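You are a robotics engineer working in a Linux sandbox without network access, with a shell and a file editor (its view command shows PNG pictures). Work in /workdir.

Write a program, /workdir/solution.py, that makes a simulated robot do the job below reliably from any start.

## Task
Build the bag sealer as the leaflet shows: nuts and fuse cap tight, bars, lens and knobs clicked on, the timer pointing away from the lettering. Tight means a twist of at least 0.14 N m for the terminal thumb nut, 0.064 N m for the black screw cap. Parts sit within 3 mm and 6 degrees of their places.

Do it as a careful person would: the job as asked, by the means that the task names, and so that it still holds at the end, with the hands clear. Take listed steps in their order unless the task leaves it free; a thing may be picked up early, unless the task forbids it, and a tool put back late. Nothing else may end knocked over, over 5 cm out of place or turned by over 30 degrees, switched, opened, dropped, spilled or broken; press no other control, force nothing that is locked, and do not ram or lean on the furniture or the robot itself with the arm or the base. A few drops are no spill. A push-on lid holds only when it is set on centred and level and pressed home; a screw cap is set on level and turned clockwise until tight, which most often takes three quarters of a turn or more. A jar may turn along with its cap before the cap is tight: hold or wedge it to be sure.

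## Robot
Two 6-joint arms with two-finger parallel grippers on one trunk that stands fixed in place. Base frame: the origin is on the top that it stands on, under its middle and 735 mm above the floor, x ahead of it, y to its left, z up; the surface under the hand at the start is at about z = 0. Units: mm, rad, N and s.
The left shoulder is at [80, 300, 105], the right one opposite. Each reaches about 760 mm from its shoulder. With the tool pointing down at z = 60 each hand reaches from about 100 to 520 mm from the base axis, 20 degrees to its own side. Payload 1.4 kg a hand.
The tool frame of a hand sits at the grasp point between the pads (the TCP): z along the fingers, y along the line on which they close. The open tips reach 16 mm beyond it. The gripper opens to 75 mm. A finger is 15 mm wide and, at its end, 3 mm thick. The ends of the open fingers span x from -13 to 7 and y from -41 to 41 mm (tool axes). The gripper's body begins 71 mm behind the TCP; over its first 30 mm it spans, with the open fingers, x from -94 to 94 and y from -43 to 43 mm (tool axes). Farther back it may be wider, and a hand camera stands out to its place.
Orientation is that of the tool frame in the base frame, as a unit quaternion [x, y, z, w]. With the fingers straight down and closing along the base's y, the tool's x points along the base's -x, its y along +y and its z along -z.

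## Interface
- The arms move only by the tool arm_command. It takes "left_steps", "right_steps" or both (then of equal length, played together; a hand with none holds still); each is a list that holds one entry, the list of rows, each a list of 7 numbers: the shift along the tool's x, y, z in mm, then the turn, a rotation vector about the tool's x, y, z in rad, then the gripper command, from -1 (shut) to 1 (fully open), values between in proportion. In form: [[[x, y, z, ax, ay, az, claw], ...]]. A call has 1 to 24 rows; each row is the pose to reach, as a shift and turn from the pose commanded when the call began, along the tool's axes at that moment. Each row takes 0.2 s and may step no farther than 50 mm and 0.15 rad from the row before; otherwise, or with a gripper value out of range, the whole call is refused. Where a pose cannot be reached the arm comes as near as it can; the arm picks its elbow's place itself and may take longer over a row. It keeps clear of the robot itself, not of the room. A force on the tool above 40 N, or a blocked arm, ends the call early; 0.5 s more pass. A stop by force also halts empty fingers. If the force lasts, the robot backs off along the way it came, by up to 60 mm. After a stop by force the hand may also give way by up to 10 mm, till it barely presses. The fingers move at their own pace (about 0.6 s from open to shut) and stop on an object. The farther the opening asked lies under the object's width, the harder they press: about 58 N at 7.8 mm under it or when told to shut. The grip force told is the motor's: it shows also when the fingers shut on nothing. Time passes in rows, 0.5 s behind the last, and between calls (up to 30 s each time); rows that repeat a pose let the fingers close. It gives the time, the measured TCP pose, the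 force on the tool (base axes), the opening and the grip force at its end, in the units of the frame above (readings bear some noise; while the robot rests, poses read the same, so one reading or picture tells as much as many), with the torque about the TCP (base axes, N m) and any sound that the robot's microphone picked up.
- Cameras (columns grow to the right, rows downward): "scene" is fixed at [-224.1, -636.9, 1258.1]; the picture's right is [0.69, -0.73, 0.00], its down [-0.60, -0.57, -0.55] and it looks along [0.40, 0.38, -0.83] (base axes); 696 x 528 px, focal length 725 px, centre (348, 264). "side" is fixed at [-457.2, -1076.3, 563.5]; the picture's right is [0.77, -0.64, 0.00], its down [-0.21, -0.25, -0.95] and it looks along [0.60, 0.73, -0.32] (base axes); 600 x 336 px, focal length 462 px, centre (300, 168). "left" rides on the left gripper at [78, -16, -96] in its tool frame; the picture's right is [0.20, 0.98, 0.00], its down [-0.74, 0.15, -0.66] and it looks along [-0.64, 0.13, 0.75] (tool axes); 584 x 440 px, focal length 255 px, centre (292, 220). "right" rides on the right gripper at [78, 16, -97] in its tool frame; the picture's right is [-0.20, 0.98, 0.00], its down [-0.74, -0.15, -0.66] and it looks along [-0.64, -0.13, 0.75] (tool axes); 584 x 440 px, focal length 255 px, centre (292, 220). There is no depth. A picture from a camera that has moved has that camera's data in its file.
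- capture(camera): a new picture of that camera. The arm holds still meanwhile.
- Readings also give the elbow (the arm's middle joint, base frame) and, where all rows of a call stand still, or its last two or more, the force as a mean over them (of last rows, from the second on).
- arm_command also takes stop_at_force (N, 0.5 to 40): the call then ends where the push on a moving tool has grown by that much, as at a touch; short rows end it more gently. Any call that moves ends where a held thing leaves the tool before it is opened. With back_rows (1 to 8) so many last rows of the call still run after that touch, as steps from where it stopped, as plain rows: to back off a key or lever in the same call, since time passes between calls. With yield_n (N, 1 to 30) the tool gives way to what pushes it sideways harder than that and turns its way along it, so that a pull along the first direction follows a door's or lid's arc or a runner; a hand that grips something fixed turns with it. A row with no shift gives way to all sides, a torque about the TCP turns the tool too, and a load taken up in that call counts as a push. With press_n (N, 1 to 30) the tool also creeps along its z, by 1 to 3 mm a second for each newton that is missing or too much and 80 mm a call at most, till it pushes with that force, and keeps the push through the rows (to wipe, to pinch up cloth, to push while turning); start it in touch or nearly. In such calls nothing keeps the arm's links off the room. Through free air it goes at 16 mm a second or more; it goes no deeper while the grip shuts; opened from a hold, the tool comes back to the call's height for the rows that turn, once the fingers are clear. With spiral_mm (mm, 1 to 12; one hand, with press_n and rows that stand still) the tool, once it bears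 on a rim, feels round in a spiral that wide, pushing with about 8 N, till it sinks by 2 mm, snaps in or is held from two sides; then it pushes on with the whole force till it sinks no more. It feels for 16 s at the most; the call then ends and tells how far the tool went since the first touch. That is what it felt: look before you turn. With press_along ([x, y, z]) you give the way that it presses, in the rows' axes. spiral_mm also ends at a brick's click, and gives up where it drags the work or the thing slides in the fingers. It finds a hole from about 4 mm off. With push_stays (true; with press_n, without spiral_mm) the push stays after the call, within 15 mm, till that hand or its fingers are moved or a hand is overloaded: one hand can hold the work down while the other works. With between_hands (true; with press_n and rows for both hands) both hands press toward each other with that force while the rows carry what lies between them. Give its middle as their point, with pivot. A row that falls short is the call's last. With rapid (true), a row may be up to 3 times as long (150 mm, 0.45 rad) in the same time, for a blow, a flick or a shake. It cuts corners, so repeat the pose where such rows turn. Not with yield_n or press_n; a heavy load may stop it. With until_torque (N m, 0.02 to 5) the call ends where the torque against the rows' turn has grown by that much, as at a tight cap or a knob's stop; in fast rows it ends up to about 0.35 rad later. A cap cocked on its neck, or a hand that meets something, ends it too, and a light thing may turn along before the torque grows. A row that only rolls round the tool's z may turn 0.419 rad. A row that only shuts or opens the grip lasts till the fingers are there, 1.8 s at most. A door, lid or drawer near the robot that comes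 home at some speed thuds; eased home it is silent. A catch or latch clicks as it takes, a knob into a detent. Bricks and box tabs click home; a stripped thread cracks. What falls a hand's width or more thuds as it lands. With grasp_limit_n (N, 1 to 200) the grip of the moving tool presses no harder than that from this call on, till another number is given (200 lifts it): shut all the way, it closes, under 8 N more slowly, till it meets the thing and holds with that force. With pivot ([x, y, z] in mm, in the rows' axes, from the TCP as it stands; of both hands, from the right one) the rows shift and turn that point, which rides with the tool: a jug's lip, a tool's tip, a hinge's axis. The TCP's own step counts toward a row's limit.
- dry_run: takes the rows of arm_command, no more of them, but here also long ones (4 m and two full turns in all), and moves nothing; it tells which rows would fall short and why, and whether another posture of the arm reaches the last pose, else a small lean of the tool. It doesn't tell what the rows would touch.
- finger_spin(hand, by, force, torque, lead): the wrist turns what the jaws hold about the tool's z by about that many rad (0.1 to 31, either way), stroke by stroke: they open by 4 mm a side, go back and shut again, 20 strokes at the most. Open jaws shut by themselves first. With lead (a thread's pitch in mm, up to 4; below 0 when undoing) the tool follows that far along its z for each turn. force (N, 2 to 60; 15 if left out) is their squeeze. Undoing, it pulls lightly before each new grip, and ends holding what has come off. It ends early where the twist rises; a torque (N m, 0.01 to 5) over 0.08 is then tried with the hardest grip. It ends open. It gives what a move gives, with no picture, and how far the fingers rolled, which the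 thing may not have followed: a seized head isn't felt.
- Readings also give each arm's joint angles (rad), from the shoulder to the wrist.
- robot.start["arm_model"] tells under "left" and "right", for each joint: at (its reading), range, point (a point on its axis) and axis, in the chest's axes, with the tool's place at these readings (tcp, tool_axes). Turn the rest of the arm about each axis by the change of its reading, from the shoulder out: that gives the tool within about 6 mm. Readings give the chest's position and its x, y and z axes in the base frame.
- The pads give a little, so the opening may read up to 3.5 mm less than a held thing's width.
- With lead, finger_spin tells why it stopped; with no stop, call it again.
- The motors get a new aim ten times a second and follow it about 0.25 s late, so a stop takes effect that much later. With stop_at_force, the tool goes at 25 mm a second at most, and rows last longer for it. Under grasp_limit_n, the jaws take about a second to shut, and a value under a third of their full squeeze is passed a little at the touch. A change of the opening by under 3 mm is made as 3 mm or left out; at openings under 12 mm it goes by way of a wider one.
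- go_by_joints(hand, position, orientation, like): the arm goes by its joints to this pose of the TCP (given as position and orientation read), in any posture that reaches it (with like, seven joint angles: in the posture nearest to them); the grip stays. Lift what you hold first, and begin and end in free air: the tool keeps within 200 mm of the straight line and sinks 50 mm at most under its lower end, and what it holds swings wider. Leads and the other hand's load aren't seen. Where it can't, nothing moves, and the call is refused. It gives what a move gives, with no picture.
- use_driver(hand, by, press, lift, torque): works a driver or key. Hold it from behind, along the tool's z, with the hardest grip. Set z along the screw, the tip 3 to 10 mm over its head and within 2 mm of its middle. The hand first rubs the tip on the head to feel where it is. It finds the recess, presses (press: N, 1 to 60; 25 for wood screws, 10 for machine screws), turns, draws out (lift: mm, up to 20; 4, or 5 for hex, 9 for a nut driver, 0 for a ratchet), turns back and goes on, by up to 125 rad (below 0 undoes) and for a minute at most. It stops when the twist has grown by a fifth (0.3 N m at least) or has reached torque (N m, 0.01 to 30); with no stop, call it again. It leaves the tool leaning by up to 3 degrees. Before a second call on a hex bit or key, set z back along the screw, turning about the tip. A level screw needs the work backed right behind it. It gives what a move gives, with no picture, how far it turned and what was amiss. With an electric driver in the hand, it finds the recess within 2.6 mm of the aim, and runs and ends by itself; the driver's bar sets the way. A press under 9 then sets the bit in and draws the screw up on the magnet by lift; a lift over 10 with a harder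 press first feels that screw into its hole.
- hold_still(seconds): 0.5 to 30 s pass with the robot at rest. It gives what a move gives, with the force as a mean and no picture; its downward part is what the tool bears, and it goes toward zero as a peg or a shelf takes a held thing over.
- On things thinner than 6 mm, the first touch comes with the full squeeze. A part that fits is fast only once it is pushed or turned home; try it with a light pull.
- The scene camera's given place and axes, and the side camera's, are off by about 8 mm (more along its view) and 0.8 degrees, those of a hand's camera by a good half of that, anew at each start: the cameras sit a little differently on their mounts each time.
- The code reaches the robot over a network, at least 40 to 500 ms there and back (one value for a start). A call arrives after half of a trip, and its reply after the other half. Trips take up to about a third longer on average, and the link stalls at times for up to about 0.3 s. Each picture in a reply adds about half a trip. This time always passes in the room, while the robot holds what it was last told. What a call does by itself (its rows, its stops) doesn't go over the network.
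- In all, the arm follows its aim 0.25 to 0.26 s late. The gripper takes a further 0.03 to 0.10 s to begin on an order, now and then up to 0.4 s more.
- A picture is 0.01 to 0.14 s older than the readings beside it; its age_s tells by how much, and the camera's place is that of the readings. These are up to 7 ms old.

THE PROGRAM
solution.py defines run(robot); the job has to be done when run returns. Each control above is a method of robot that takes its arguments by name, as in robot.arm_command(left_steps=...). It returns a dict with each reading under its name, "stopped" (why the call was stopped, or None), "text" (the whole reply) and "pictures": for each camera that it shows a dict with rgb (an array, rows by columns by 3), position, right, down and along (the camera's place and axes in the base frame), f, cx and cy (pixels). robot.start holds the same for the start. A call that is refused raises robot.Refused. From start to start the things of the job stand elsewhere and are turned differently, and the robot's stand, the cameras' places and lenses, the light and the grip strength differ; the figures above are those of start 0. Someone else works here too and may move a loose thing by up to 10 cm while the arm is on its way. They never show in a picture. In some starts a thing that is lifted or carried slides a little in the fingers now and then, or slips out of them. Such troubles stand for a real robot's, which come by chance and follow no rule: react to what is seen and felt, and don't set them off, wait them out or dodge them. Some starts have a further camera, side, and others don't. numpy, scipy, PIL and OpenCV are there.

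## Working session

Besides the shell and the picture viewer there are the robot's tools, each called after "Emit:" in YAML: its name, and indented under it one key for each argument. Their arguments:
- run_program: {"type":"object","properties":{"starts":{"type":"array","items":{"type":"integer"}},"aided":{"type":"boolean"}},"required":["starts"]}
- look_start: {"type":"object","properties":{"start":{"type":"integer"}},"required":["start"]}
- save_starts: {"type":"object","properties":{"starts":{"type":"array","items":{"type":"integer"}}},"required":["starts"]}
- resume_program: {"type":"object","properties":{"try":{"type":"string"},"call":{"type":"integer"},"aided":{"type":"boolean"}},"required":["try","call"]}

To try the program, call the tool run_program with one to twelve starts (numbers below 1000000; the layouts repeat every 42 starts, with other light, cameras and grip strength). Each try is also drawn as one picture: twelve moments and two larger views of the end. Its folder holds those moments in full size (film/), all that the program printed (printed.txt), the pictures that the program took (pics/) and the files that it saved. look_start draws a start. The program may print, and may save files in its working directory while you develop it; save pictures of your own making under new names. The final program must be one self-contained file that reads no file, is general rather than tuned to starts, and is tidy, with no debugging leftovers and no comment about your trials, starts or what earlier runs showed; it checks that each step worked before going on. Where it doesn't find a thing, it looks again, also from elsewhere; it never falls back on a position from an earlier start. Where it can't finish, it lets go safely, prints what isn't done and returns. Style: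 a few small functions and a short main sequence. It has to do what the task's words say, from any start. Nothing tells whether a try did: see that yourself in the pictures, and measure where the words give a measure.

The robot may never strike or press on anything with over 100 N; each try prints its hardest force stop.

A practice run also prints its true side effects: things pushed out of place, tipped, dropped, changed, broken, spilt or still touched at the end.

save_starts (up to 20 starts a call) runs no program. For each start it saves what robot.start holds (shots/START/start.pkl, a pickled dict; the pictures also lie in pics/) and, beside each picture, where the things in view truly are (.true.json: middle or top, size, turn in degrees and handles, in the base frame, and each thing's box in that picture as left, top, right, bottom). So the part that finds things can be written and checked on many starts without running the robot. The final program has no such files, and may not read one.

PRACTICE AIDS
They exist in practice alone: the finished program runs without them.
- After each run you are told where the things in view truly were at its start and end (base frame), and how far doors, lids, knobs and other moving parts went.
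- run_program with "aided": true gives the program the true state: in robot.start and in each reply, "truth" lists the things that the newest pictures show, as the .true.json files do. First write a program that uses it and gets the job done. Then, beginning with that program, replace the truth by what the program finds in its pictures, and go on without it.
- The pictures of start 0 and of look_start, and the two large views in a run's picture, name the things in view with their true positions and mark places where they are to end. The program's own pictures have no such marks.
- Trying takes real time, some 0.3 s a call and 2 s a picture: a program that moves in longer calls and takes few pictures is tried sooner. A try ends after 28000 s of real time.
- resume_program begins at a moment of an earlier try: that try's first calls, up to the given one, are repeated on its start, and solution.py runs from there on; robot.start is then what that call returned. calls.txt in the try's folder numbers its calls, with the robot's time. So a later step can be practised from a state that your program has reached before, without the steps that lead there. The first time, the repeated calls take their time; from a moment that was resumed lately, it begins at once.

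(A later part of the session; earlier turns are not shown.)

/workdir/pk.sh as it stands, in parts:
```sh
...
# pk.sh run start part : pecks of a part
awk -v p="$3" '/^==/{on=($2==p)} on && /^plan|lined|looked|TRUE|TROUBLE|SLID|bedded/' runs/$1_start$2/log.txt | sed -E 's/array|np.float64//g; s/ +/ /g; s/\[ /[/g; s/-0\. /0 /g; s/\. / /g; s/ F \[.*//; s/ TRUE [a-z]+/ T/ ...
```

```bash
cd /workdir && cat src/i_find.py; grep -h "inspect" -B0 runs/02[58]_start*/log.txt | wc -l; for p in insulator strip nut cover spring fuse cap lever pin; do echo -n "$p: "; for f in runs/02[58]_start*/log.txt; do awk -v p=$p '/^==/{on=($2==p)} on&&/inspect/{printf "%d/%d ",$2*100,$3*100}' $f | cut -d' ' -f1-2 | tr '\n' ' '; done; echo; done | tr -s ' '
```

```text
# ---------------------------------------------------------------- finding things

# the order of the search, and the height at which each part shows best from above; 0: by its glitter, not its colour
SEEK_AT = {"lever": 30, "insulator": 13, "strip": 13, "cover": 13, "bar": 13, "knob": 30, "pin": 13, "timer": 13,
           "cap": 13, "lens": 13, "nut": 13, "spring": 0, "fuse": 0}
CELL = 2
GRID = np.dstack(np.mgrid[40:680:CELL, -600:640:CELL]).astype(np.float32)


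def grown(mask, cells):
    return cv2.dilate(mask.astype(np.uint8), np.ones((2 * cells + 1,) * 2, np.uint8)) > 0


def mosaic(views, heights, things):
    """The table from above: the mean colour in which the views show each cell at its height."""
    points = np.dstack([GRID, heights + 0 * GRID[..., 0]])
    total, weights = np.zeros(points.shape, np.float32), np.zeros(points.shape[:2], np.float32)
    for view in views:
        uv, shown = view.pixels(points)
        hidden = np.zeros(shown[2::4, 2::4].shape, bool)
        hidden[shown[2::4, 2::4]] = view.cast(things, points[2::4, 2::4][shown[2::4, 2::4]])[0] < 0
        distance = norm(points - view.T[:3, 3], axis=2)
        weight = (shown & (distance < 520) & ~grown(hidden, 1).repeat(4, 0).repeat(4, 1)) * (300 / distance) ** 3
        total += weight[..., None] * view.colours(uv)
        weights += weight
    return np.where(weights[..., None] > 0, total / (weights[..., None] + 1e-9), TABLE).astype(np.float32)


def stencil(shape, T):
    """The colours of a shape from above, round the origin; -1 beside it."""
    reach = (abs(place(T, shape.points)[:, :2]).max(0) / CELL).astype(int) + 5
    cells = np.dstack([*np.mgrid[-reach[0]:reach[0] + 1, -reach[1]:reach[1] + 1] * CELL, np.zeros(2 * reach + 1)])
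    solid = shape.cast(place(inv(T), 1e4 * Z), place(inv(T), cells.reshape(-1, 3)))[1]
    return np.where(solid >= 0, shape.colours[solid], -1).reshape(cells.shape[:2])


def matches(shape, turns, evidence, count):
    """The places at which the evidence of each colour best fits the shape from above, each with the turns that suit it."""
    scores = []
    for T in turns:
        colours = stencil(shape, T)
        ring = grown(colours >= 0, 4) & ~grown(colours >= 0, 1)
        masks = [(colour, colours == colour) for colour in set(colours.flat) - {-1} if (colours == colour).sum() > 8]
        scores.append(np.mean([cv2.filter2D(evidence(colour), -1, mask / mask.sum() - ring / ring.sum()) for colour, mask in masks], 0))
    scores = np.array(scores)
    best = scores.max(0)
    for _ in range(count):
        i, j = np.unravel_index(best.argmax(), best.shape)
        near = scores[:, max(i - 1, 0):i + 2, max(j - 1, 0):j + 2].max((1, 2))
        yield best[i, j], [at(*GRID[i, j]) @ turns[k] for k in np.argsort(-near) if near[k] >= 0.8 * near.max() or k == 0]
        best[norm(GRID - GRID[i, j], axis=2) < 20] = -1


def find_block(cell, thing, colour, length, width, height):
    """Puts a large thing where a rectangle of its colour shows, facing as it did."""
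    evidence = likeness(mosaic(cell.views, height, [] if thing is cell.body else [(cell.body.shape, cell.body.T)]), colour)
    block = Shape([box((-length / 2, length / 2), (-width / 2, width / 2), (0, 1), colour)])
    score, (T, *_) = next(matches(block, turn(Z, np.arange(-180, 0, 3)), lambda _: evidence, 1))
    log(thing.name,'%.2f'%score,T[:2,3],'%.0f'%np.degrees(np.arctan2(T[1,0],T[0,0])))
    if score < 0.15:
        raise Trouble(f"the {thing.name} is not to be seen")
    thing.T = T if thing.T is None or T[:3, 0] @ thing.T[:3, 0] > 0 else T @ turn(Z, 180)


def find_furniture(cell):
    """Finds the body, the trays and the leaflet, and calibrates the arms on them."""
    body, bare = cell.body, not cell.parts[0].done
    find_block(cell, body, TEAL, 350, 110, DECK)
    if bare:
        turn_right_way(cell, body, doubt(12, 3))
    cell.calibrate([body], (25, 6))
    for tray, colour in zip(cell.trays, (BLUE, GREY)):
        find_block(cell, tray, colour, 210, 240, 8)
    cell.calibrate([body, *cell.trays], (12, 4))
    if bare:
        for tray in cell.trays:
            turn_right_way(cell, tray, doubt(0.5, 0.1))
    scenery = cell.scenery(*cell.parts)
    evidence = likeness(mosaic(cell.views, 2, scenery), WHITE) * (GRID[..., 0] > cell.trays[1].T[0, 3] + 60)
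    foot = Shape([box((0, 40), (-212, 212), (0, 1), WHITE)])
    T = next(matches(foot, turn(Z, np.arange(-20, 21, 4)), lambda _: evidence, 1))[1][0]
    found = fit(LEAFLET, T, doubt((12, 15, 0.01), (0.01, 0.5, 3)), facing(cell.views, T, scenery, 14), scenery, (0.5, 0.2), 200)
    log('leaflet %.2f'%found.support,T[:2,3],found.T[:2,3])
    cell.obstacles[1:] = [Thing("leaflet", LEAFLET, found.T)]


def turn_right_way(cell, thing, cov):
    views = facing(cell.views, at(0, 0, 110) @ thing.T, [], 6)
    fits = [fit(thing.shape, thing.T @ turn(Z, half), cov, views, slack=(0.5, 0.2) if cov[0, 0] < 1 else (5, 2), count=1500) for half in (0, 180)]
    log('  way',thing.name,['%.3f'%f.support for f in fits])
    if fits[1].support > fits[0].support:
        thing.T = thing.T @ turn(Z, 180)


def facing(views, T, things, count):
    """The nearest views that show a place."""
    point = T[:3, 3] + 6 * Z
    views = [view for view in views if view.pixels(point)[1] and view.cast(things, point[None])[0][0] > -8]
    return sorted(views, key=lambda view: norm(view.T[:3, 3] - point))[:count]


def sparkle(view):
    """A view that shows how much fine detail there is at each pixel."""
    blue, view = np.log(view.rgb[..., 2:].repeat(3, 2) + 15), copy.copy(view)
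    view.rgb = cv2.GaussianBlur(abs(blue - cv2.GaussianBlur(blue, (0, 0), 2)), (0, 0), 2)
    return view


def still_there(cell, part, views):
    """Whether the views show a part about where it was last seen."""
    views = [] if part.T is None else facing(views, part.T @ pose(part.middle), cell.scenery(part), 6)
    found = views and fit(part.shape, part.T, doubt(2, 3, pose(part.middle)), views, cell.scenery(part), (0.4, 0.15), 300)
    if found: log('    still',part.name,'%.2f'%found.support)
    part.T = found.T if found and found.support > part.sure else None
    return part.T is not None


def clues(cell, views):
    """A function that maps how well a colour shows at a height over the furniture; at height 0, how much glitter there is."""
    level, body = cell.level(np.dstack([GRID, GRID[..., 0]])), [(thing.shape, thing.T) for thing in (cell.body, cell.obstacles[-1])]
    backdrops = {WOOD: 1, TEAL: level > 6, BLACK: (GRID[..., 0] < 128) & (abs(abs(GRID[..., 1]) - 300) < 112),
                 **{colour: Ground([tray]).heights(GRID, 12) > 0 for colour, tray in zip((BLUE, GREY), cell.trays)}}
    layer = functools.cache(lambda height: mosaic(views, np.maximum(level - 6, 0) + height, body))

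    @functools.cache
    def evidence(height, colour):
        if not height:
            detail = mosaic([sparkle(view) for view in views], np.maximum(level - 6, 0) + 20, body)[..., 0]
            return np.minimum(detail / 0.15, 1) * (detail < 1)
        plain = [where * likeness(layer(height), tone) for tone, where in backdrops.items()]
        return (1 - np.max(plain, 0)) * likeness(layer(height), colour)

    return evidence


def guesses(cell, part, evidence):
    """Three rounds of rough poses for a part, a few for each spot: on free ground, among the other things, and at its seat."""
    ground, level, height = cell.ground(), cell.level(np.dstack([GRID, GRID[..., 0]])), SEEK_AT[part.name]
    free = Ground([cell.body]).heights(GRID, 4) <= np.maximum(level + 1, DECK - 5)
    free = free & (cell.ground(cell.body, cell.rest, *cell.trays).heights(GRID, 4) == 0)
    if not height:
        free = free * np.where(ground.heights(GRID, 12) > level + 2, 0.35, 1)
    twins = Ground([thing for thing in cell.things() if thing.name == part.name]).heights(GRID, 4) > 0
    spots = lambda mask: matches(part.outline, lying(part), lambda colour: np.float32(evidence(height, colour) * mask), 9)
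    laid = lambda T: at(0, 0, cell.level(place(T, part.middle)) + part.perches[0] - place(T, part.points)[:, 2].min()) @ T
    yield ([laid(T) for T in poses[:26]] for _, poses in spots(free))
    yield ([U for T in poses[:13] for U in (laid(T), ground.drop(part, T))] for _, poses in spots(~twins))
    yield [[part.goal @ at(0, 0, z) for z in (part.stop, part.depth)]] if part.base.T is not None else []


def search(cell, part, views, evidence):
    """Gives a part the best pose that the first fruitful round of guesses leads to."""
    best = -np.inf
    for rounds in guesses(cell, part, evidence):
        for poses in rounds:
            found = best_pose(cell, part, poses, views)
            merit = found.support - 0.1 * sum(norm(spot - place(found.T, part.middle)) < 15 for spot in part.missed)
            log('   ',part.name,'%.2f'%merit,len(poses),'%.2f'%found.support,place(found.T,part.middle),'%.0f'%angle(found.T[:3,2],Z))
            if found.support > part.sure and merit > best:
                best, part.T = merit, found.T
            if best > part.sure + 0.15:
                return
        if best > part.sure:
            return


def seek(cell, wanted, views):
    """Finds these parts in the views. Those that don't show are left without a pose."""
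    evidence = clues(cell, views)
    for part in sorted([part for part in wanted if not still_there(cell, part, views)], key=lambda part: list(SEEK_AT).index(part.name)):
        search(cell, part, views, evidence)
        if part.name == "lever" and cell.rest.T is None:
            cell.rest.T = part.T
    for part in wanted:
        if part.T is not None:
            settle_down(cell, part, facing(views, part.T @ pose(part.middle), cell.scenery(part), 6) or views[:1])


def lying(part):
    """The ways in which a part may lie, about the spot that shows best."""
    tilts = part.rests + (35,) * (part.name == "nut")
    spot, step = {"pin": (9 * Z, 15), "bar": (21 * Z, 6)}.get(part.name, (part.middle, 30 if part.round else 6))
    yaws = lambda tilt: range(0, 360 if tilt % 180 or part.name == "lever" else 1 if part.round else 180, step)
    return [turn(Z, yaw) @ turn(X, tilt) @ pose(-spot) for tilt in tilts for yaw in yaws(tilt)]


def best_pose(cell, part, poses, views):
    """Of some rough poses, the one that the pictures bear out best."""
    scenery, middle = cell.scenery(part), pose(part.middle)
    views = facing(views, poses[0] @ middle, scenery, 6)
    if not views:
        return Fit(None, 0.0, T=poses[0])
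    cov = doubt((2.5, 2.5, 2) if part.round else (8, 2.5, 2.5), (10, 10, 0.01) if part.round else (4, 1.5, 4), middle)

    def judged(T, cov, views, count):
        found = fit(part.shape, T, cov, views, scenery, (0.4, 0.15), count)
        sunk = cell.level(place(found.T, part.middle)) - place(found.T, part.points)[:, 2].min()
        found.support -= 0.03 * (max(sunk - 5, 0) + (abs(angle(found.T[:3, 2], Z) - part.rests[0]) > 20))
        return found

    fits = sorted((judged(T, cov, views[:4], 80 if part.round else 200) for T in poses), key=lambda found: -found.support)
    return max((judged(found.T, cov / 2, views, 300) for found in fits[:3]), key=lambda found: found.support)


def settle_down(cell, part, views):
    """Tells which way a part points, and lays it exactly on what is under it unless it leans."""
    turn_round(part, views)
    T, centre = laid_flat(cell, part, part.T), place(part.T, part.middle)
    free, flat = (fit(part.shape, U, doubt(*size, inv(U) @ pose(centre)), views, cell.scenery(part), (1.0, 0.3), 300)
                  for U, size in ((part.T, (1, 1)), (T, ((2, 2, 0.01), (0.01, 0.01, 1)))))
    lean, shift = angle(T[2, :3], part.T[2, :3]), norm(place(T, part.middle) - centre)
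    part.steady = shift < 6 and lean < 22 and flat.support > free.support - (0.2 if lean < 3 else 0.07 if part.name != "pin" else 0.02)
    log('      down',part.name,part.steady,'%.1f %.1f  %.2f %.2f'%(angle(T[2, :3], part.T[2, :3]),norm(T[:3, 3] - part.T[:3, 3]),free.support,flat.support))
    part.T = pointed(part, flat.T if part.steady else free.T, views)


def laid_flat(cell, part, T):
    """The nearest pose in which a part rests on what is under it."""
    side, centre = unit(T[2, :3] * [part.round, 1, 0] + 1e-6 * Y), place(T, part.middle)
    up = T[:3, :3] @ max((np.sin(tilt) * side + np.cos(tilt) * Z for tilt in rad(part.rests)), key=lambda up: up @ T[2, :3])
    T = pose(centre, unit(np.cross(up, Z)) * rad(angle(up, Z))) @ pose(-centre) @ T
    over = place(T, part.shape.points)[:, 2].min() - cell.level(centre)
    return at(0, 0, min(np.subtract(part.perches, over), key=abs)) @ T


def landed(cell, part, T):
    """Where a part comes to rest that is let go aslant: it tips over its lowest edge."""
    flat, heights = laid_flat(cell, part, T), place(T, part.points)[:, 2]
    edge = part.points[heights < heights.min() + 0.5].mean(0)
    return laid_flat(cell, part, pose(place(T, edge) - place(flat, edge)) @ flat)


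def shade(views, T, points, normal):
    """The mean log brightness of some points of a face, over the views that it faces."""
    points, normal = place(T, points), T[:3, :3] @ normal
    weights = np.array([max(0, unit(view.T[:3, 3] - points[0]) @ normal - 0.25) / norm(view.T[:3, 3] - points[0]) ** 2 for view in views])
    return weights @ [np.log(view.colours(view.pixels(points)[0][None])[..., 0].mean() + 5) for view in views] / (weights.sum() + 1e-7)


def pointed(part, T, views, span=180):
    """The pose turned so that the timer's pointer lies along the dark line on its top. Other parts have none."""
    if part.name != "timer":
        return T
    turns, scores = T @ turn(Z, np.arange(-span, span)), np.zeros(2 * span)
    points = place(turns, [(x, y, 18) for x in np.arange(-4, 4.1, 0.25) for y in np.arange(3, 11.1)])
    for view in views:
        light = np.log(view.colours(view.pixels(points)[0])[..., 0] + 5).reshape(-1, 33, 9)
        line = np.clip(np.minimum(light[:, :-16], light[:, 16:]) - light[:, 8:-8], 0, None) ** 0.5
        scores += line.mean(2).max(1) * max(0, unit(view.T[:3, 3] - T[:3, 3]) @ T[:3, 2] - 0.2)
    return turns[sum(np.roll(scores, k) for k in range(-3, 4)).argmax()]


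def turn_round(part, views):
    """Turns the pose of a part with a bore end over end if the dark middle shows at the other end. True if it does so."""
    if part.name not in RIMS:
        return False
    ring = RIMS[part.name] * turn(Z, np.arange(0, 360, 30))[:, :3, 0]
    poses = part.T, part.T @ pose(2 * part.middle) @ turn(X, 180)
    rims, middles = (np.array([shade(views, T, size * ring, -Z) for T in poses]) for size in (1, 0.35))
    dark = (rims - middles - 0.15) * (rims > 0)
    log('      bore',part.name,dark*100)
    part.T = poses[int(dark[1] > dark[0] + 0.05)]
    return part.T is poses[1]
501
insulator: 74/74 74/75 75/76 68/69 73/74 73/73 66/66 76/76 78/76 77/78 77/77 74/75 63/62 75/76 75/75 63/63 76/76 61/61 72/71 76/76 74/74 72/72 
strip: 56/54 59/56 55/55 60/59 61/60 65/65 46/46 73/72 64/64 55/55 64/64 56/56 46/46 65/65 67/67 55/54 37/37 51/51 59/57 69/69 48/48 
nut: 51/52 57/60 50/54 56/40 65/65 62/49 62/62 59/57 53/53 63/65 50/51 56/42 49/47 62/62 64/65 68/67 55/56 63/65 57/59 62/61 56/56 56/37 56/54 64/63 47/53 61/61 54/56 63/62 55/54 60/61 55/54 64/64 50/48 61/61 56/56 62/63 59/57 61/62 55/55 62/63 56/55 59/60 
cover: 69/70 61/62 77/77 56/59 70/69 57/66 67/71 73/70 76/76 72/75 63/70 68/69 60/60 65/65 77/77 66/74 61/71 62/64 65/62 70/71 69/67 
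spring: 66/71 69/72 61/63 75/75 74/73 69/70 74/76 69/70 71/72 50/52 63/63 74/74 46/49 62/63 69/73 72/71 71/71 
fuse: 56/59 57/57 59/54 54/56 54/38 47/54 53/53 64/66 57/59 63/56 18/41 57/56 51/51 54/56 57/61 62/59 56/59 56/56 
cap: 76/76 61/65 67/67 74/72 61/60 74/74 56/62 56/56 76/75 59/59 57/65 43/64 70/70 57/57 67/73 59/61 18/30 48/64 67/75 56/57 48/62 57/59 73/73 55/54 65/67 56/56 68/73 56/60 55/69 61/61 56/56 56/56 
lever: 61/60 46/44 64/64 68/68 50/50 55/56 41/43 65/65 72/72 55/55 47/43 63/63 71/71 56/56 
pin: 71/73 69/70 71/72 71/72 59/74 3/6 16/19 65/69 68/74 72/72 69/69 73/74 72/74 
```

```bash
cd /workdir && awk '/== spring/,/== fuse/' runs/028_start16/log.txt | grep -E "^plan|refused|see h|TROUBLE|>>|RES spring|settled" | sed 's/np.float64//; s/array//; s/spots.*contact//; s/  */ /g' | cut -c1-190 | sed -n '1,8p;30,62p'; echo; awk '/== spring/,/== fuse/' runs/028_start12/log.txt | grep -E "^plan|refused|see h|TROUBLE|>>|RES spring|SLID" | sed 's/  */ /g' | cut -c1-150 | head -8
```

```text
plan spring right take 7.4 on 2.2 direct 9.6 [ 0 0 31] tilt -37.5 inset 11
 refused right hand would fall short: row 8, 9 (row 8: the arm would meet the robot's body; short by 5.0 mm and 0.0 rad
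plan spring right take 10.3 on 2.7 direct 13.0 [ 0 0 31] tilt -45.0 inset 11
 refused right hand would fall short: row 9 (row 9: the arm would meet the robot's body; short by 5.0 mm and 0.0 rad; n
plan spring right take 12.1 on 4.8 direct 16.9 [ 0 0 31] tilt 22.5 inset 13
 refused right hand would fall short: row 9 (row 9: the arm would meet the robot's body; short by 5.0 mm and 0.0 rad; n
plan spring right take 16.0 on 3.9 direct 19.9 [ 0 0 31] tilt -45.0 inset 13
 refused right hand would fall short: row 8, 9 (row 8: the arm would meet the robot's body; short by 19.0 mm and 0.0 ra
 refused right hand would fall short: row 8, 9 (row 8: the arm would meet the robot's body; short by 26.0 mm and 0.0 ra
plan spring left take 59.6 on 2.8 direct 62.4 [ 0 0 31] tilt 30.0 inset 13
 refused left hand would fall short: row 8, 9 (row 8: the arm would meet the robot's body; short by 34.0 mm and 0.0 rad
plan spring left take 64.3 on 1.6 direct 66.0 [ 0 0 31] tilt 30.0 inset 11
 see h40 [68.4] [-0.5 0.3 -0. 0.2 0.1 -0. ] miss [-19.2 -0.4 34. 0.3 -0.1 -0.4]
 >> left hand out of reach, approached as far as the arm can: row 6 (row 6: the arm would meet the robot's body; short by 5.0 mm and 0.0 rad) []
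 >> left hand out of reach, approached as far as the arm can: row 1 (row 1: the arm would meet the robot's body; short by 9.0 mm and 0.035 rad) []
 >> left hand out of reach, approached as far as the arm can: row 1 (row 1: the arm would meet the robot's body; short by 11.0 mm and 0.035 rad) []
 >> left hand out of reach, approached as far as the arm can: row 1 (row 1: the arm would meet the robot's body; short by 12.0 mm and 0.052 rad) []
 >> left hand out of reach, approached as far as the arm can: row 1 (row 1: the arm would meet the robot's body; short by 15.0 mm and 0.052 rad) []
 >> left hand out of reach, approached as far as the arm can: row 1 (row 1: the arm would meet the robot's body; short by 14.0 mm and 0.035 rad) []
 >> left hand out of reach, approached as far as the arm can: row 1 (row 1: the arm would meet the robot's body; short by 15.0 mm and 0.07 rad) []
 >> left hand out of reach, approached as far as the arm can: row 1 (row 1: the arm would meet the robot's body; short by 15.0 mm and 0.035 rad) []
 >> left hand out of reach, approached as far as the arm can: row 1 (row 1: the arm would meet the robot's body; short by 17.0 mm and 0.035 rad) []
 >> left hand out of reach, approached as far as the arm can: row 1 (row 1: the arm would meet the robot's body; short by 18.0 mm and 0.035 rad) []
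 >> left hand out of reach, approached as far as the arm can: row 1 (row 1: the arm would meet the robot's body; short by 20.0 mm and 0.035 rad) []
 settled 9 0.6 [-6.5] extra [[0, 0, 0, 40, 0, 0], [0, 40, 40, 0, 0, 0], [0, 0, -8, -10, -9, -8], [13, -4, 0, -19, 13, -9]]
 see h14 [67.9 70.4] [-0.5 0.5 -0. 0.5 0.2 -0. ] miss [-10.8 0.4 17.4 -0.4 -0. 0.1]
 >> left hand out of reach, approached as far as the arm can: row 1 (row 1: the arm would meet the robot's body; short by 5.0 mm and 0.017 rad) []
 >> left hand out of reach, approached as far as the arm can: row 1 (row 1: the arm would meet the robot's body; short by 23.0 mm and 0.052 rad) []
 >> left hand out of reach, approached as far as the arm can: row 1 (row 1: the arm would meet the robot's body; short by 21.0 mm and 0.052 rad) []
 >> left hand out of reach, approached as far as the arm can: row 1 (row 1: the arm would meet the robot's body; short by 21.0 mm and 0.017 rad) []
 >> left hand out of reach, approached as far as the arm can: row 1 (row 1: the arm would meet the robot's body; short by 22.0 mm and 0.035 rad) []
 >> left hand out of reach, approached as far as the arm can: row 1 (row 1: the arm would meet the robot's body; short by 25.0 mm and 0.035 rad) []
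 >> left hand out of reach, approached as far as the arm can: row 1 (row 1: the arm would meet the robot's body; short by 24.0 mm and 0.035 rad) []
 >> left hand out of reach, approached as far as the arm can: row 1 (row 1: the arm would meet the robot's body; short by 27.0 mm and 0.035 rad) []
 >> left hand out of reach, approached as far as the arm can: row 1 (row 1: the arm would meet the robot's body; short by 27.0 mm and 0.052 rad) []
 >> left hand out of reach, approached as far as the arm can: row 1 (row 1: the arm would meet the robot's body; short by 31.0 mm and 0.052 rad) []
 >> left hand out of reach, approached as far as the arm can: row 1 (row 1: the arm would meet the robot's body; short by 32.0 mm and 0.052 rad) []
 settled 9 0.3 [-19.2] extra [[0, 0, 0, 40, 0, 0], [22, 40, 40, 0, 0, 19], [0, 0, -8, -10, -9, -8], [25, -4, 0, -19, 20, 7]]
 see h0 [68.5 70.3 70.1] [-0.7 0.7 -0.1 0.7 0.3 0. ] miss [-10. -0. 16.4 -0.5 -0.1 -0.1]
TROUBLE the fingers did not get round the spring
RES spring [114. 245.3 20. ] [-4. 2.3 -1. ] tilt 0/0 True

plan spring left take 1.0 on 0.4 direct 1.4 spots 0 contact [ 0 0 31] tilt -7.5 inset 7
 see h40 [65.9] [ 0.4 -0.2 -0.3 0.1 -0.4 -0. ] miss [ 4.3 -0.4 39.8 -0.1 -0.4 0.2]
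 see h14 [66.5 60.6] [ 0.4 -0.4 -1.7 0.1 -0.7 -0. ] miss [ 1.9 -0.4 15.7 -0.1 -0.6 -0.5]
 see h0 [66.6 62.4 56.7] [ 0.8 -0.5 -2. 0.3 -0.9 -0. ] miss [ 2.3 -0.6 6.1 0.4 0.7 -0.2]
TROUBLE the fingers did not get round the spring
RES spring [203. 319.8 20. ] [-9. -1.2 -1. ] tilt 0/0 True
plan spring left take 1.0 on 1.4 direct 2.4 spots 0 contact [ 0 0 31] tilt 7.5 inset 7
 see h40 [71.7] [-1.6 0.5 0.1 -0. 0.2 0. ] miss [-3.2 0.1 39.8 0. 0.2 -0.1]
```

```bash
cd /workdir && wc -l src/*.py && cat mk.sh && cat src/a_geom.py src/b_kin.py
```

```text
   152 src/a_geom.py
    62 src/b_kin.py
   205 src/c_see.py
    93 src/d_models.py
    42 src/e1.py
    10 src/e2.py
    27 src/e3.py
    36 src/e4.py
    23 src/e5.py
    29 src/e6.py
    15 src/e7.py
    18 src/e8.py
    12 src/e9.py
    15 src/e_cal.py
   217 src/f_arm.py
   270 src/g_plan.py
   149 src/h_cell.py
   265 src/i_find.py
   290 src/j_move.py
   103 src/k_main.py
    25 src/x_arm0.py
    56 src/x_core.py
    53 src/x_dev.py
    20 src/x_filter.py
    20 src/x_log.py
    51 src/x_truth.py
    94 src/x_vis0.py
  2352 total
#!/bin/bash
cd /workdir/src; f=""; for n in a_geom b_kin c_see d_models e_cal f_arm g_plan h_cell i_find j_move k_main x_log x_truth "$@"; do [ -f $n.py ] && f="$f $n.py"; done; cat $f > ../solution.py; python3 -m py_compile ../solution.py
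"""Builds the bag sealer with two soft arms, guided by the hand cameras."""
import contextlib
import copy
import functools
import itertools
from dataclasses import dataclass

import cv2
import numpy as np
from scipy.linalg import block_diag
from scipy.spatial import ConvexHull, KDTree
from scipy.spatial.transform import Rotation

# ---------------------------------------------------------------- poses (4 x 4, mm)

X, Y, Z = np.eye(3)
rad = np.radians
norm = np.linalg.norm
inv = np.linalg.inv


def unit(v):
    return v / np.maximum(norm(v, axis=-1, keepdims=True), 1e-9)


def pose(shift=(0, 0, 0), turn=(0, 0, 0)):
    """A pose from a shift and a rotation vector, or many from many."""
    shift, turn = np.broadcast_arrays(shift, np.asarray(turn, float))
    T = np.zeros(shift.shape[:-1] + (4, 4))
    T[..., :3, :3] = Rotation.from_rotvec(turn.reshape(-1, 3).copy()).as_matrix().reshape(turn.shape + (3,))
    T[..., :3, 3], T[..., 3, 3] = shift, 1
    return T


def at(x=0.0, y=0.0, z=0.0):
    return pose(np.stack(np.broadcast_arrays(x, y, z), -1))


def turn(axis, degrees):
    return pose(turn=np.multiply.outer(rad(degrees), axis))


def place(T, points):
    """Points moved by a pose, or by each of many poses."""
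    shift = T[:3, 3] if T.ndim == 2 else T[..., None, :3, 3]
    return np.asarray(points, float) @ T[..., :3, :3].swapaxes(-1, -2) + shift


def twist(T):
    """Shift and rotation vector of a pose: the reverse of pose()."""
    return np.r_[T[:3, 3], Rotation.from_matrix(T[:3, :3]).as_rotvec()]


def moved(T, step):
    return T @ pose(step[..., :3], step[..., 3:])


def adjoint(T):
    """Takes a twist from the frame T to the frame that T is given in."""
    R = T[..., :3, :3]
    return np.block([[R, np.cross(T[..., :3, 3:], R, axis=-2)], [np.zeros_like(R), R]])


def doubt(mm, degrees, frame=np.eye(4)):
    """Covariance of a pose that may be shifted along and turned about the axes of a frame."""
    root = adjoint(frame) * np.r_[np.ones(3) * mm, np.ones(3) * rad(degrees)]
    return root @ root.T


def angle(u, v):
    return np.degrees(np.arccos(np.clip(unit(u) @ unit(v), -1, 1)))


# ---------------------------------------------------------------- shapes made of convex solids

class Solid:
    """The convex hull of some points, in one of the colours."""

    def __init__(self, points, colour):
        self.points, self.colour = np.asarray(points, float), colour
        hull = ConvexHull(self.points)
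        face, corner = np.nonzero(hull.neighbors > np.arange(len(hull.neighbors))[:, None])
        normals = np.stack([hull.equations[face, :3], hull.equations[hull.neighbors[face, corner], :3]], 1)
        ends = np.stack([hull.simplices[face, (corner + k) % 3] for k in (1, 2)], 1)
        bent = (normals[:, 0] * normals[:, 1]).sum(1) < 0.99999
        self.ends, self.normals = ends[bent], normals[bent]
        self.planes = np.unique(hull.equations.round(5), axis=0)
        a, b = self.points[self.ends.T]
        offsets = self.points - a[:, None]
        in_face = abs(self.normals @ offsets.swapaxes(1, 2)) < 0.01
        self.broad = (in_face & (norm(np.cross(offsets, unit(b - a)[:, None]), axis=2) > 9)[:, None]).any(2)


def box(xs, ys, zs, colour, fillet=0.0, frame=np.eye(4)):
    corners = np.array(list(itertools.product(xs, ys, zs)), float)
    if fillet:
        out = np.sign(corners - corners.mean(0))
        ball = unit(np.array([d for d in itertools.product((0, 1), repeat=3) if any(d)], float))
        corners = (corners[:, None] + fillet * out[:, None] * (ball - 1)).reshape(-1, 3)
    return Solid(place(frame, corners), colour)


def lathe(profile, colour, frame=np.eye(4), sides=20):
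    """A solid of revolution about the frame's z, from (radius, z) pairs."""
    a = np.arange(sides) * 2 * np.pi / sides
    grow = 1 + (np.pi / sides) ** 2 / 3
    rings = [np.c_[grow * r * np.cos(a), grow * r * np.sin(a), np.full(sides, z)] for r, z in profile]
    return Solid(place(frame, np.vstack(rings)), colour)


def rod(radius, z0, z1, colour, frame=np.eye(4)):
    return lathe([(radius, z0), (radius, z1)], colour, frame, 12 if radius < 4 else 20)


class Shape:
    """A rigid thing made of solids, in its own frame."""

    def __init__(self, solids):
        self.solids = solids
        self.points = np.vstack([s.points for s in solids])
        first = np.cumsum([0] + [len(s.points) for s in solids])
        self.ends = np.vstack([s.ends + k for s, k in zip(solids, first)])
        self.normals = np.vstack([s.normals for s in solids])
        self.broad = np.vstack([s.broad for s in solids])
        self.owner = np.concatenate([np.full(len(s.ends), k) for k, s in enumerate(solids)])
        self.colours = np.array([s.colour for s in solids])
        self.crease = (self.normals[:, 0] * self.normals[:, 1]).sum(1) < 0.6
        self.lo = np.array([s.points.min(0) for s in solids])
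        self.hi = np.array([s.points.max(0) for s in solids])

    def cast(self, eye, targets):
        """Where the rays from eye first hit (1 is at the target), and which solid."""
        rays = targets - eye
        first, hit = np.full(len(rays), np.inf), np.full(len(rays), -1)
        slope = 1 / np.where(np.abs(rays) < 1e-9, 1e-9, rays)
        a, b = (self.lo - eye)[:, None] * slope, (self.hi - eye)[:, None] * slope
        near = np.minimum(a, b).max(2) <= np.maximum(a, b).min(2)
        for k in np.flatnonzero(near.any(1)):
            planes, i = self.solids[k].planes, np.flatnonzero(near[k])
            rate = rays[i] @ planes[:, :3].T
            t = -(planes[:, :3] @ eye + planes[:, 3]) / np.where(np.abs(rate) < 1e-9, 1e-9, rate)
            enter = np.where(rate < -1e-9, t, -np.inf).max(1)
            good = (enter <= np.where(rate >= -1e-9, t, np.inf).min(1)) & (enter > 0) & (enter < first[i])
            first[i[good]], hit[i[good]] = enter[good], k
        return first, hit

    def sample(self, spacing):
        """Points along the edges."""
        a, b = self.points[self.ends.T]
        counts = np.ceil(norm(b - a, axis=1) / spacing).astype(int) + 1
        points = np.vstack([np.linspace(p, q, n) for p, q, n in zip(a, b, counts)])
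        return points[np.unique(np.round(points * 2 / spacing), axis=0, return_index=True)[1]]


# ---------------------------------------------------------------- kinematics

JOINTS = [0, 1, 3, 4, 5, 6]
DOWN = turn(Y, 180)


class Chain:
    """One arm: a swivel, three parallel joints and a wrist of two crossing axes."""

    def __init__(self, model, chest):
        self.zero = np.array(model["at"])[JOINTS]
        self.limits = np.array(model["range"])[JOINTS]
        self.axes = unit(np.array(model["axis"])[JOINTS])
        self.points = np.array(model["point"])[JOINTS] + chest
        self.tool = pose(np.add(model["tcp"], chest), Rotation.from_matrix(np.transpose(model["tool_axes"])).as_rotvec())
        square = np.r_[0, self.zero[1:4], np.pi / 2, 0]
        self.tool, self.axes, self.points = self.links(square)
        self.zero = square
        along = np.linalg.lstsq(np.c_[self.axes[4], -self.axes[5]], self.points[5] - self.points[4], rcond=None)[0]
        self.wrist = self.points[4] + along[0] * self.axes[4]

    def links(self, q):
        """The tool's pose, and each joint's axis and a point on it."""
        T, axes, points = np.broadcast_to(np.eye(4), q.shape[:-1] + (4, 4)), [], []
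        for axis, point, change in zip(self.axes, self.points, (q - self.zero).T):
            axes.append(T[..., :3, :3] @ axis)
            points.append(T[..., :3, :3] @ point + T[..., :3, 3])
            T = T @ pose(point, np.multiply.outer(change, axis)) @ pose(-point)
        return T @ self.tool, np.stack(axes, -2), np.stack(points, -2)

    def jacobian(self, q):
        """Twist of the tool, in its own axes, for each joint."""
        T, axes, points = self.links(q)
        R = T[..., :3, :3]
        return np.concatenate([np.cross(axes, T[..., None, :3, 3] - points) @ R, axes @ R], -1).swapaxes(-1, -2)

    def forward(self, q):
        return self.links(q)[0]

    def solve(self, poses):
        """Joint angles for many poses, and how far each is inside the joints' ranges."""
        M = np.reshape(poses, (-1, 4, 4)) @ inv(self.tool)
        wrist = M[:, :3, :3] @ self.wrist + M[:, :3, 3]
        out = wrist - self.points[0]
        swivel = np.arctan2(out[:, 1], out[:, 0])
        R = (pose(turn=np.outer(-swivel, Z)) @ M)[:, :3, :3]
        basis = Rotation.from_matrix(np.c_[self.axes[4], self.axes[1], np.cross(self.axes[4], self.axes[1])])
        pitch, lean, roll = (basis.inv() * Rotation.from_matrix(R) * basis).as_euler("YXZ").T
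        flat = lambda v: v[..., 0] - 1j * v[..., 2]
        shoulder, elbow, hand = flat(self.points[1:4] - self.points[0])
        reach = np.hypot(out[:, 0], out[:, 1]) - 1j * out[:, 2] - shoulder
        reach -= (flat(self.wrist - self.points[0]) - hand) * np.exp(1j * pitch)
        upper, fore = elbow - shoulder, hand - elbow
        cosine = (abs(reach) ** 2 - abs(upper) ** 2 - abs(fore) ** 2) / (2 * abs(upper * fore))
        bend = np.arccos(np.clip(cosine, -1, 1)) - np.angle(fore / upper)
        lift = np.angle(reach / (upper + fore * np.exp(1j * bend)))
        roll *= np.sign(basis.apply(Z) @ self.axes[5])
        q = self.zero + np.c_[swivel * self.axes[0, 2], lift, bend, pitch - lift - bend, lean, roll]
        room = np.minimum(q - self.limits[:, 0], self.limits[:, 1] - q).min(1)
        return q, np.minimum(room, 3 * (1 - abs(cosine)))
```

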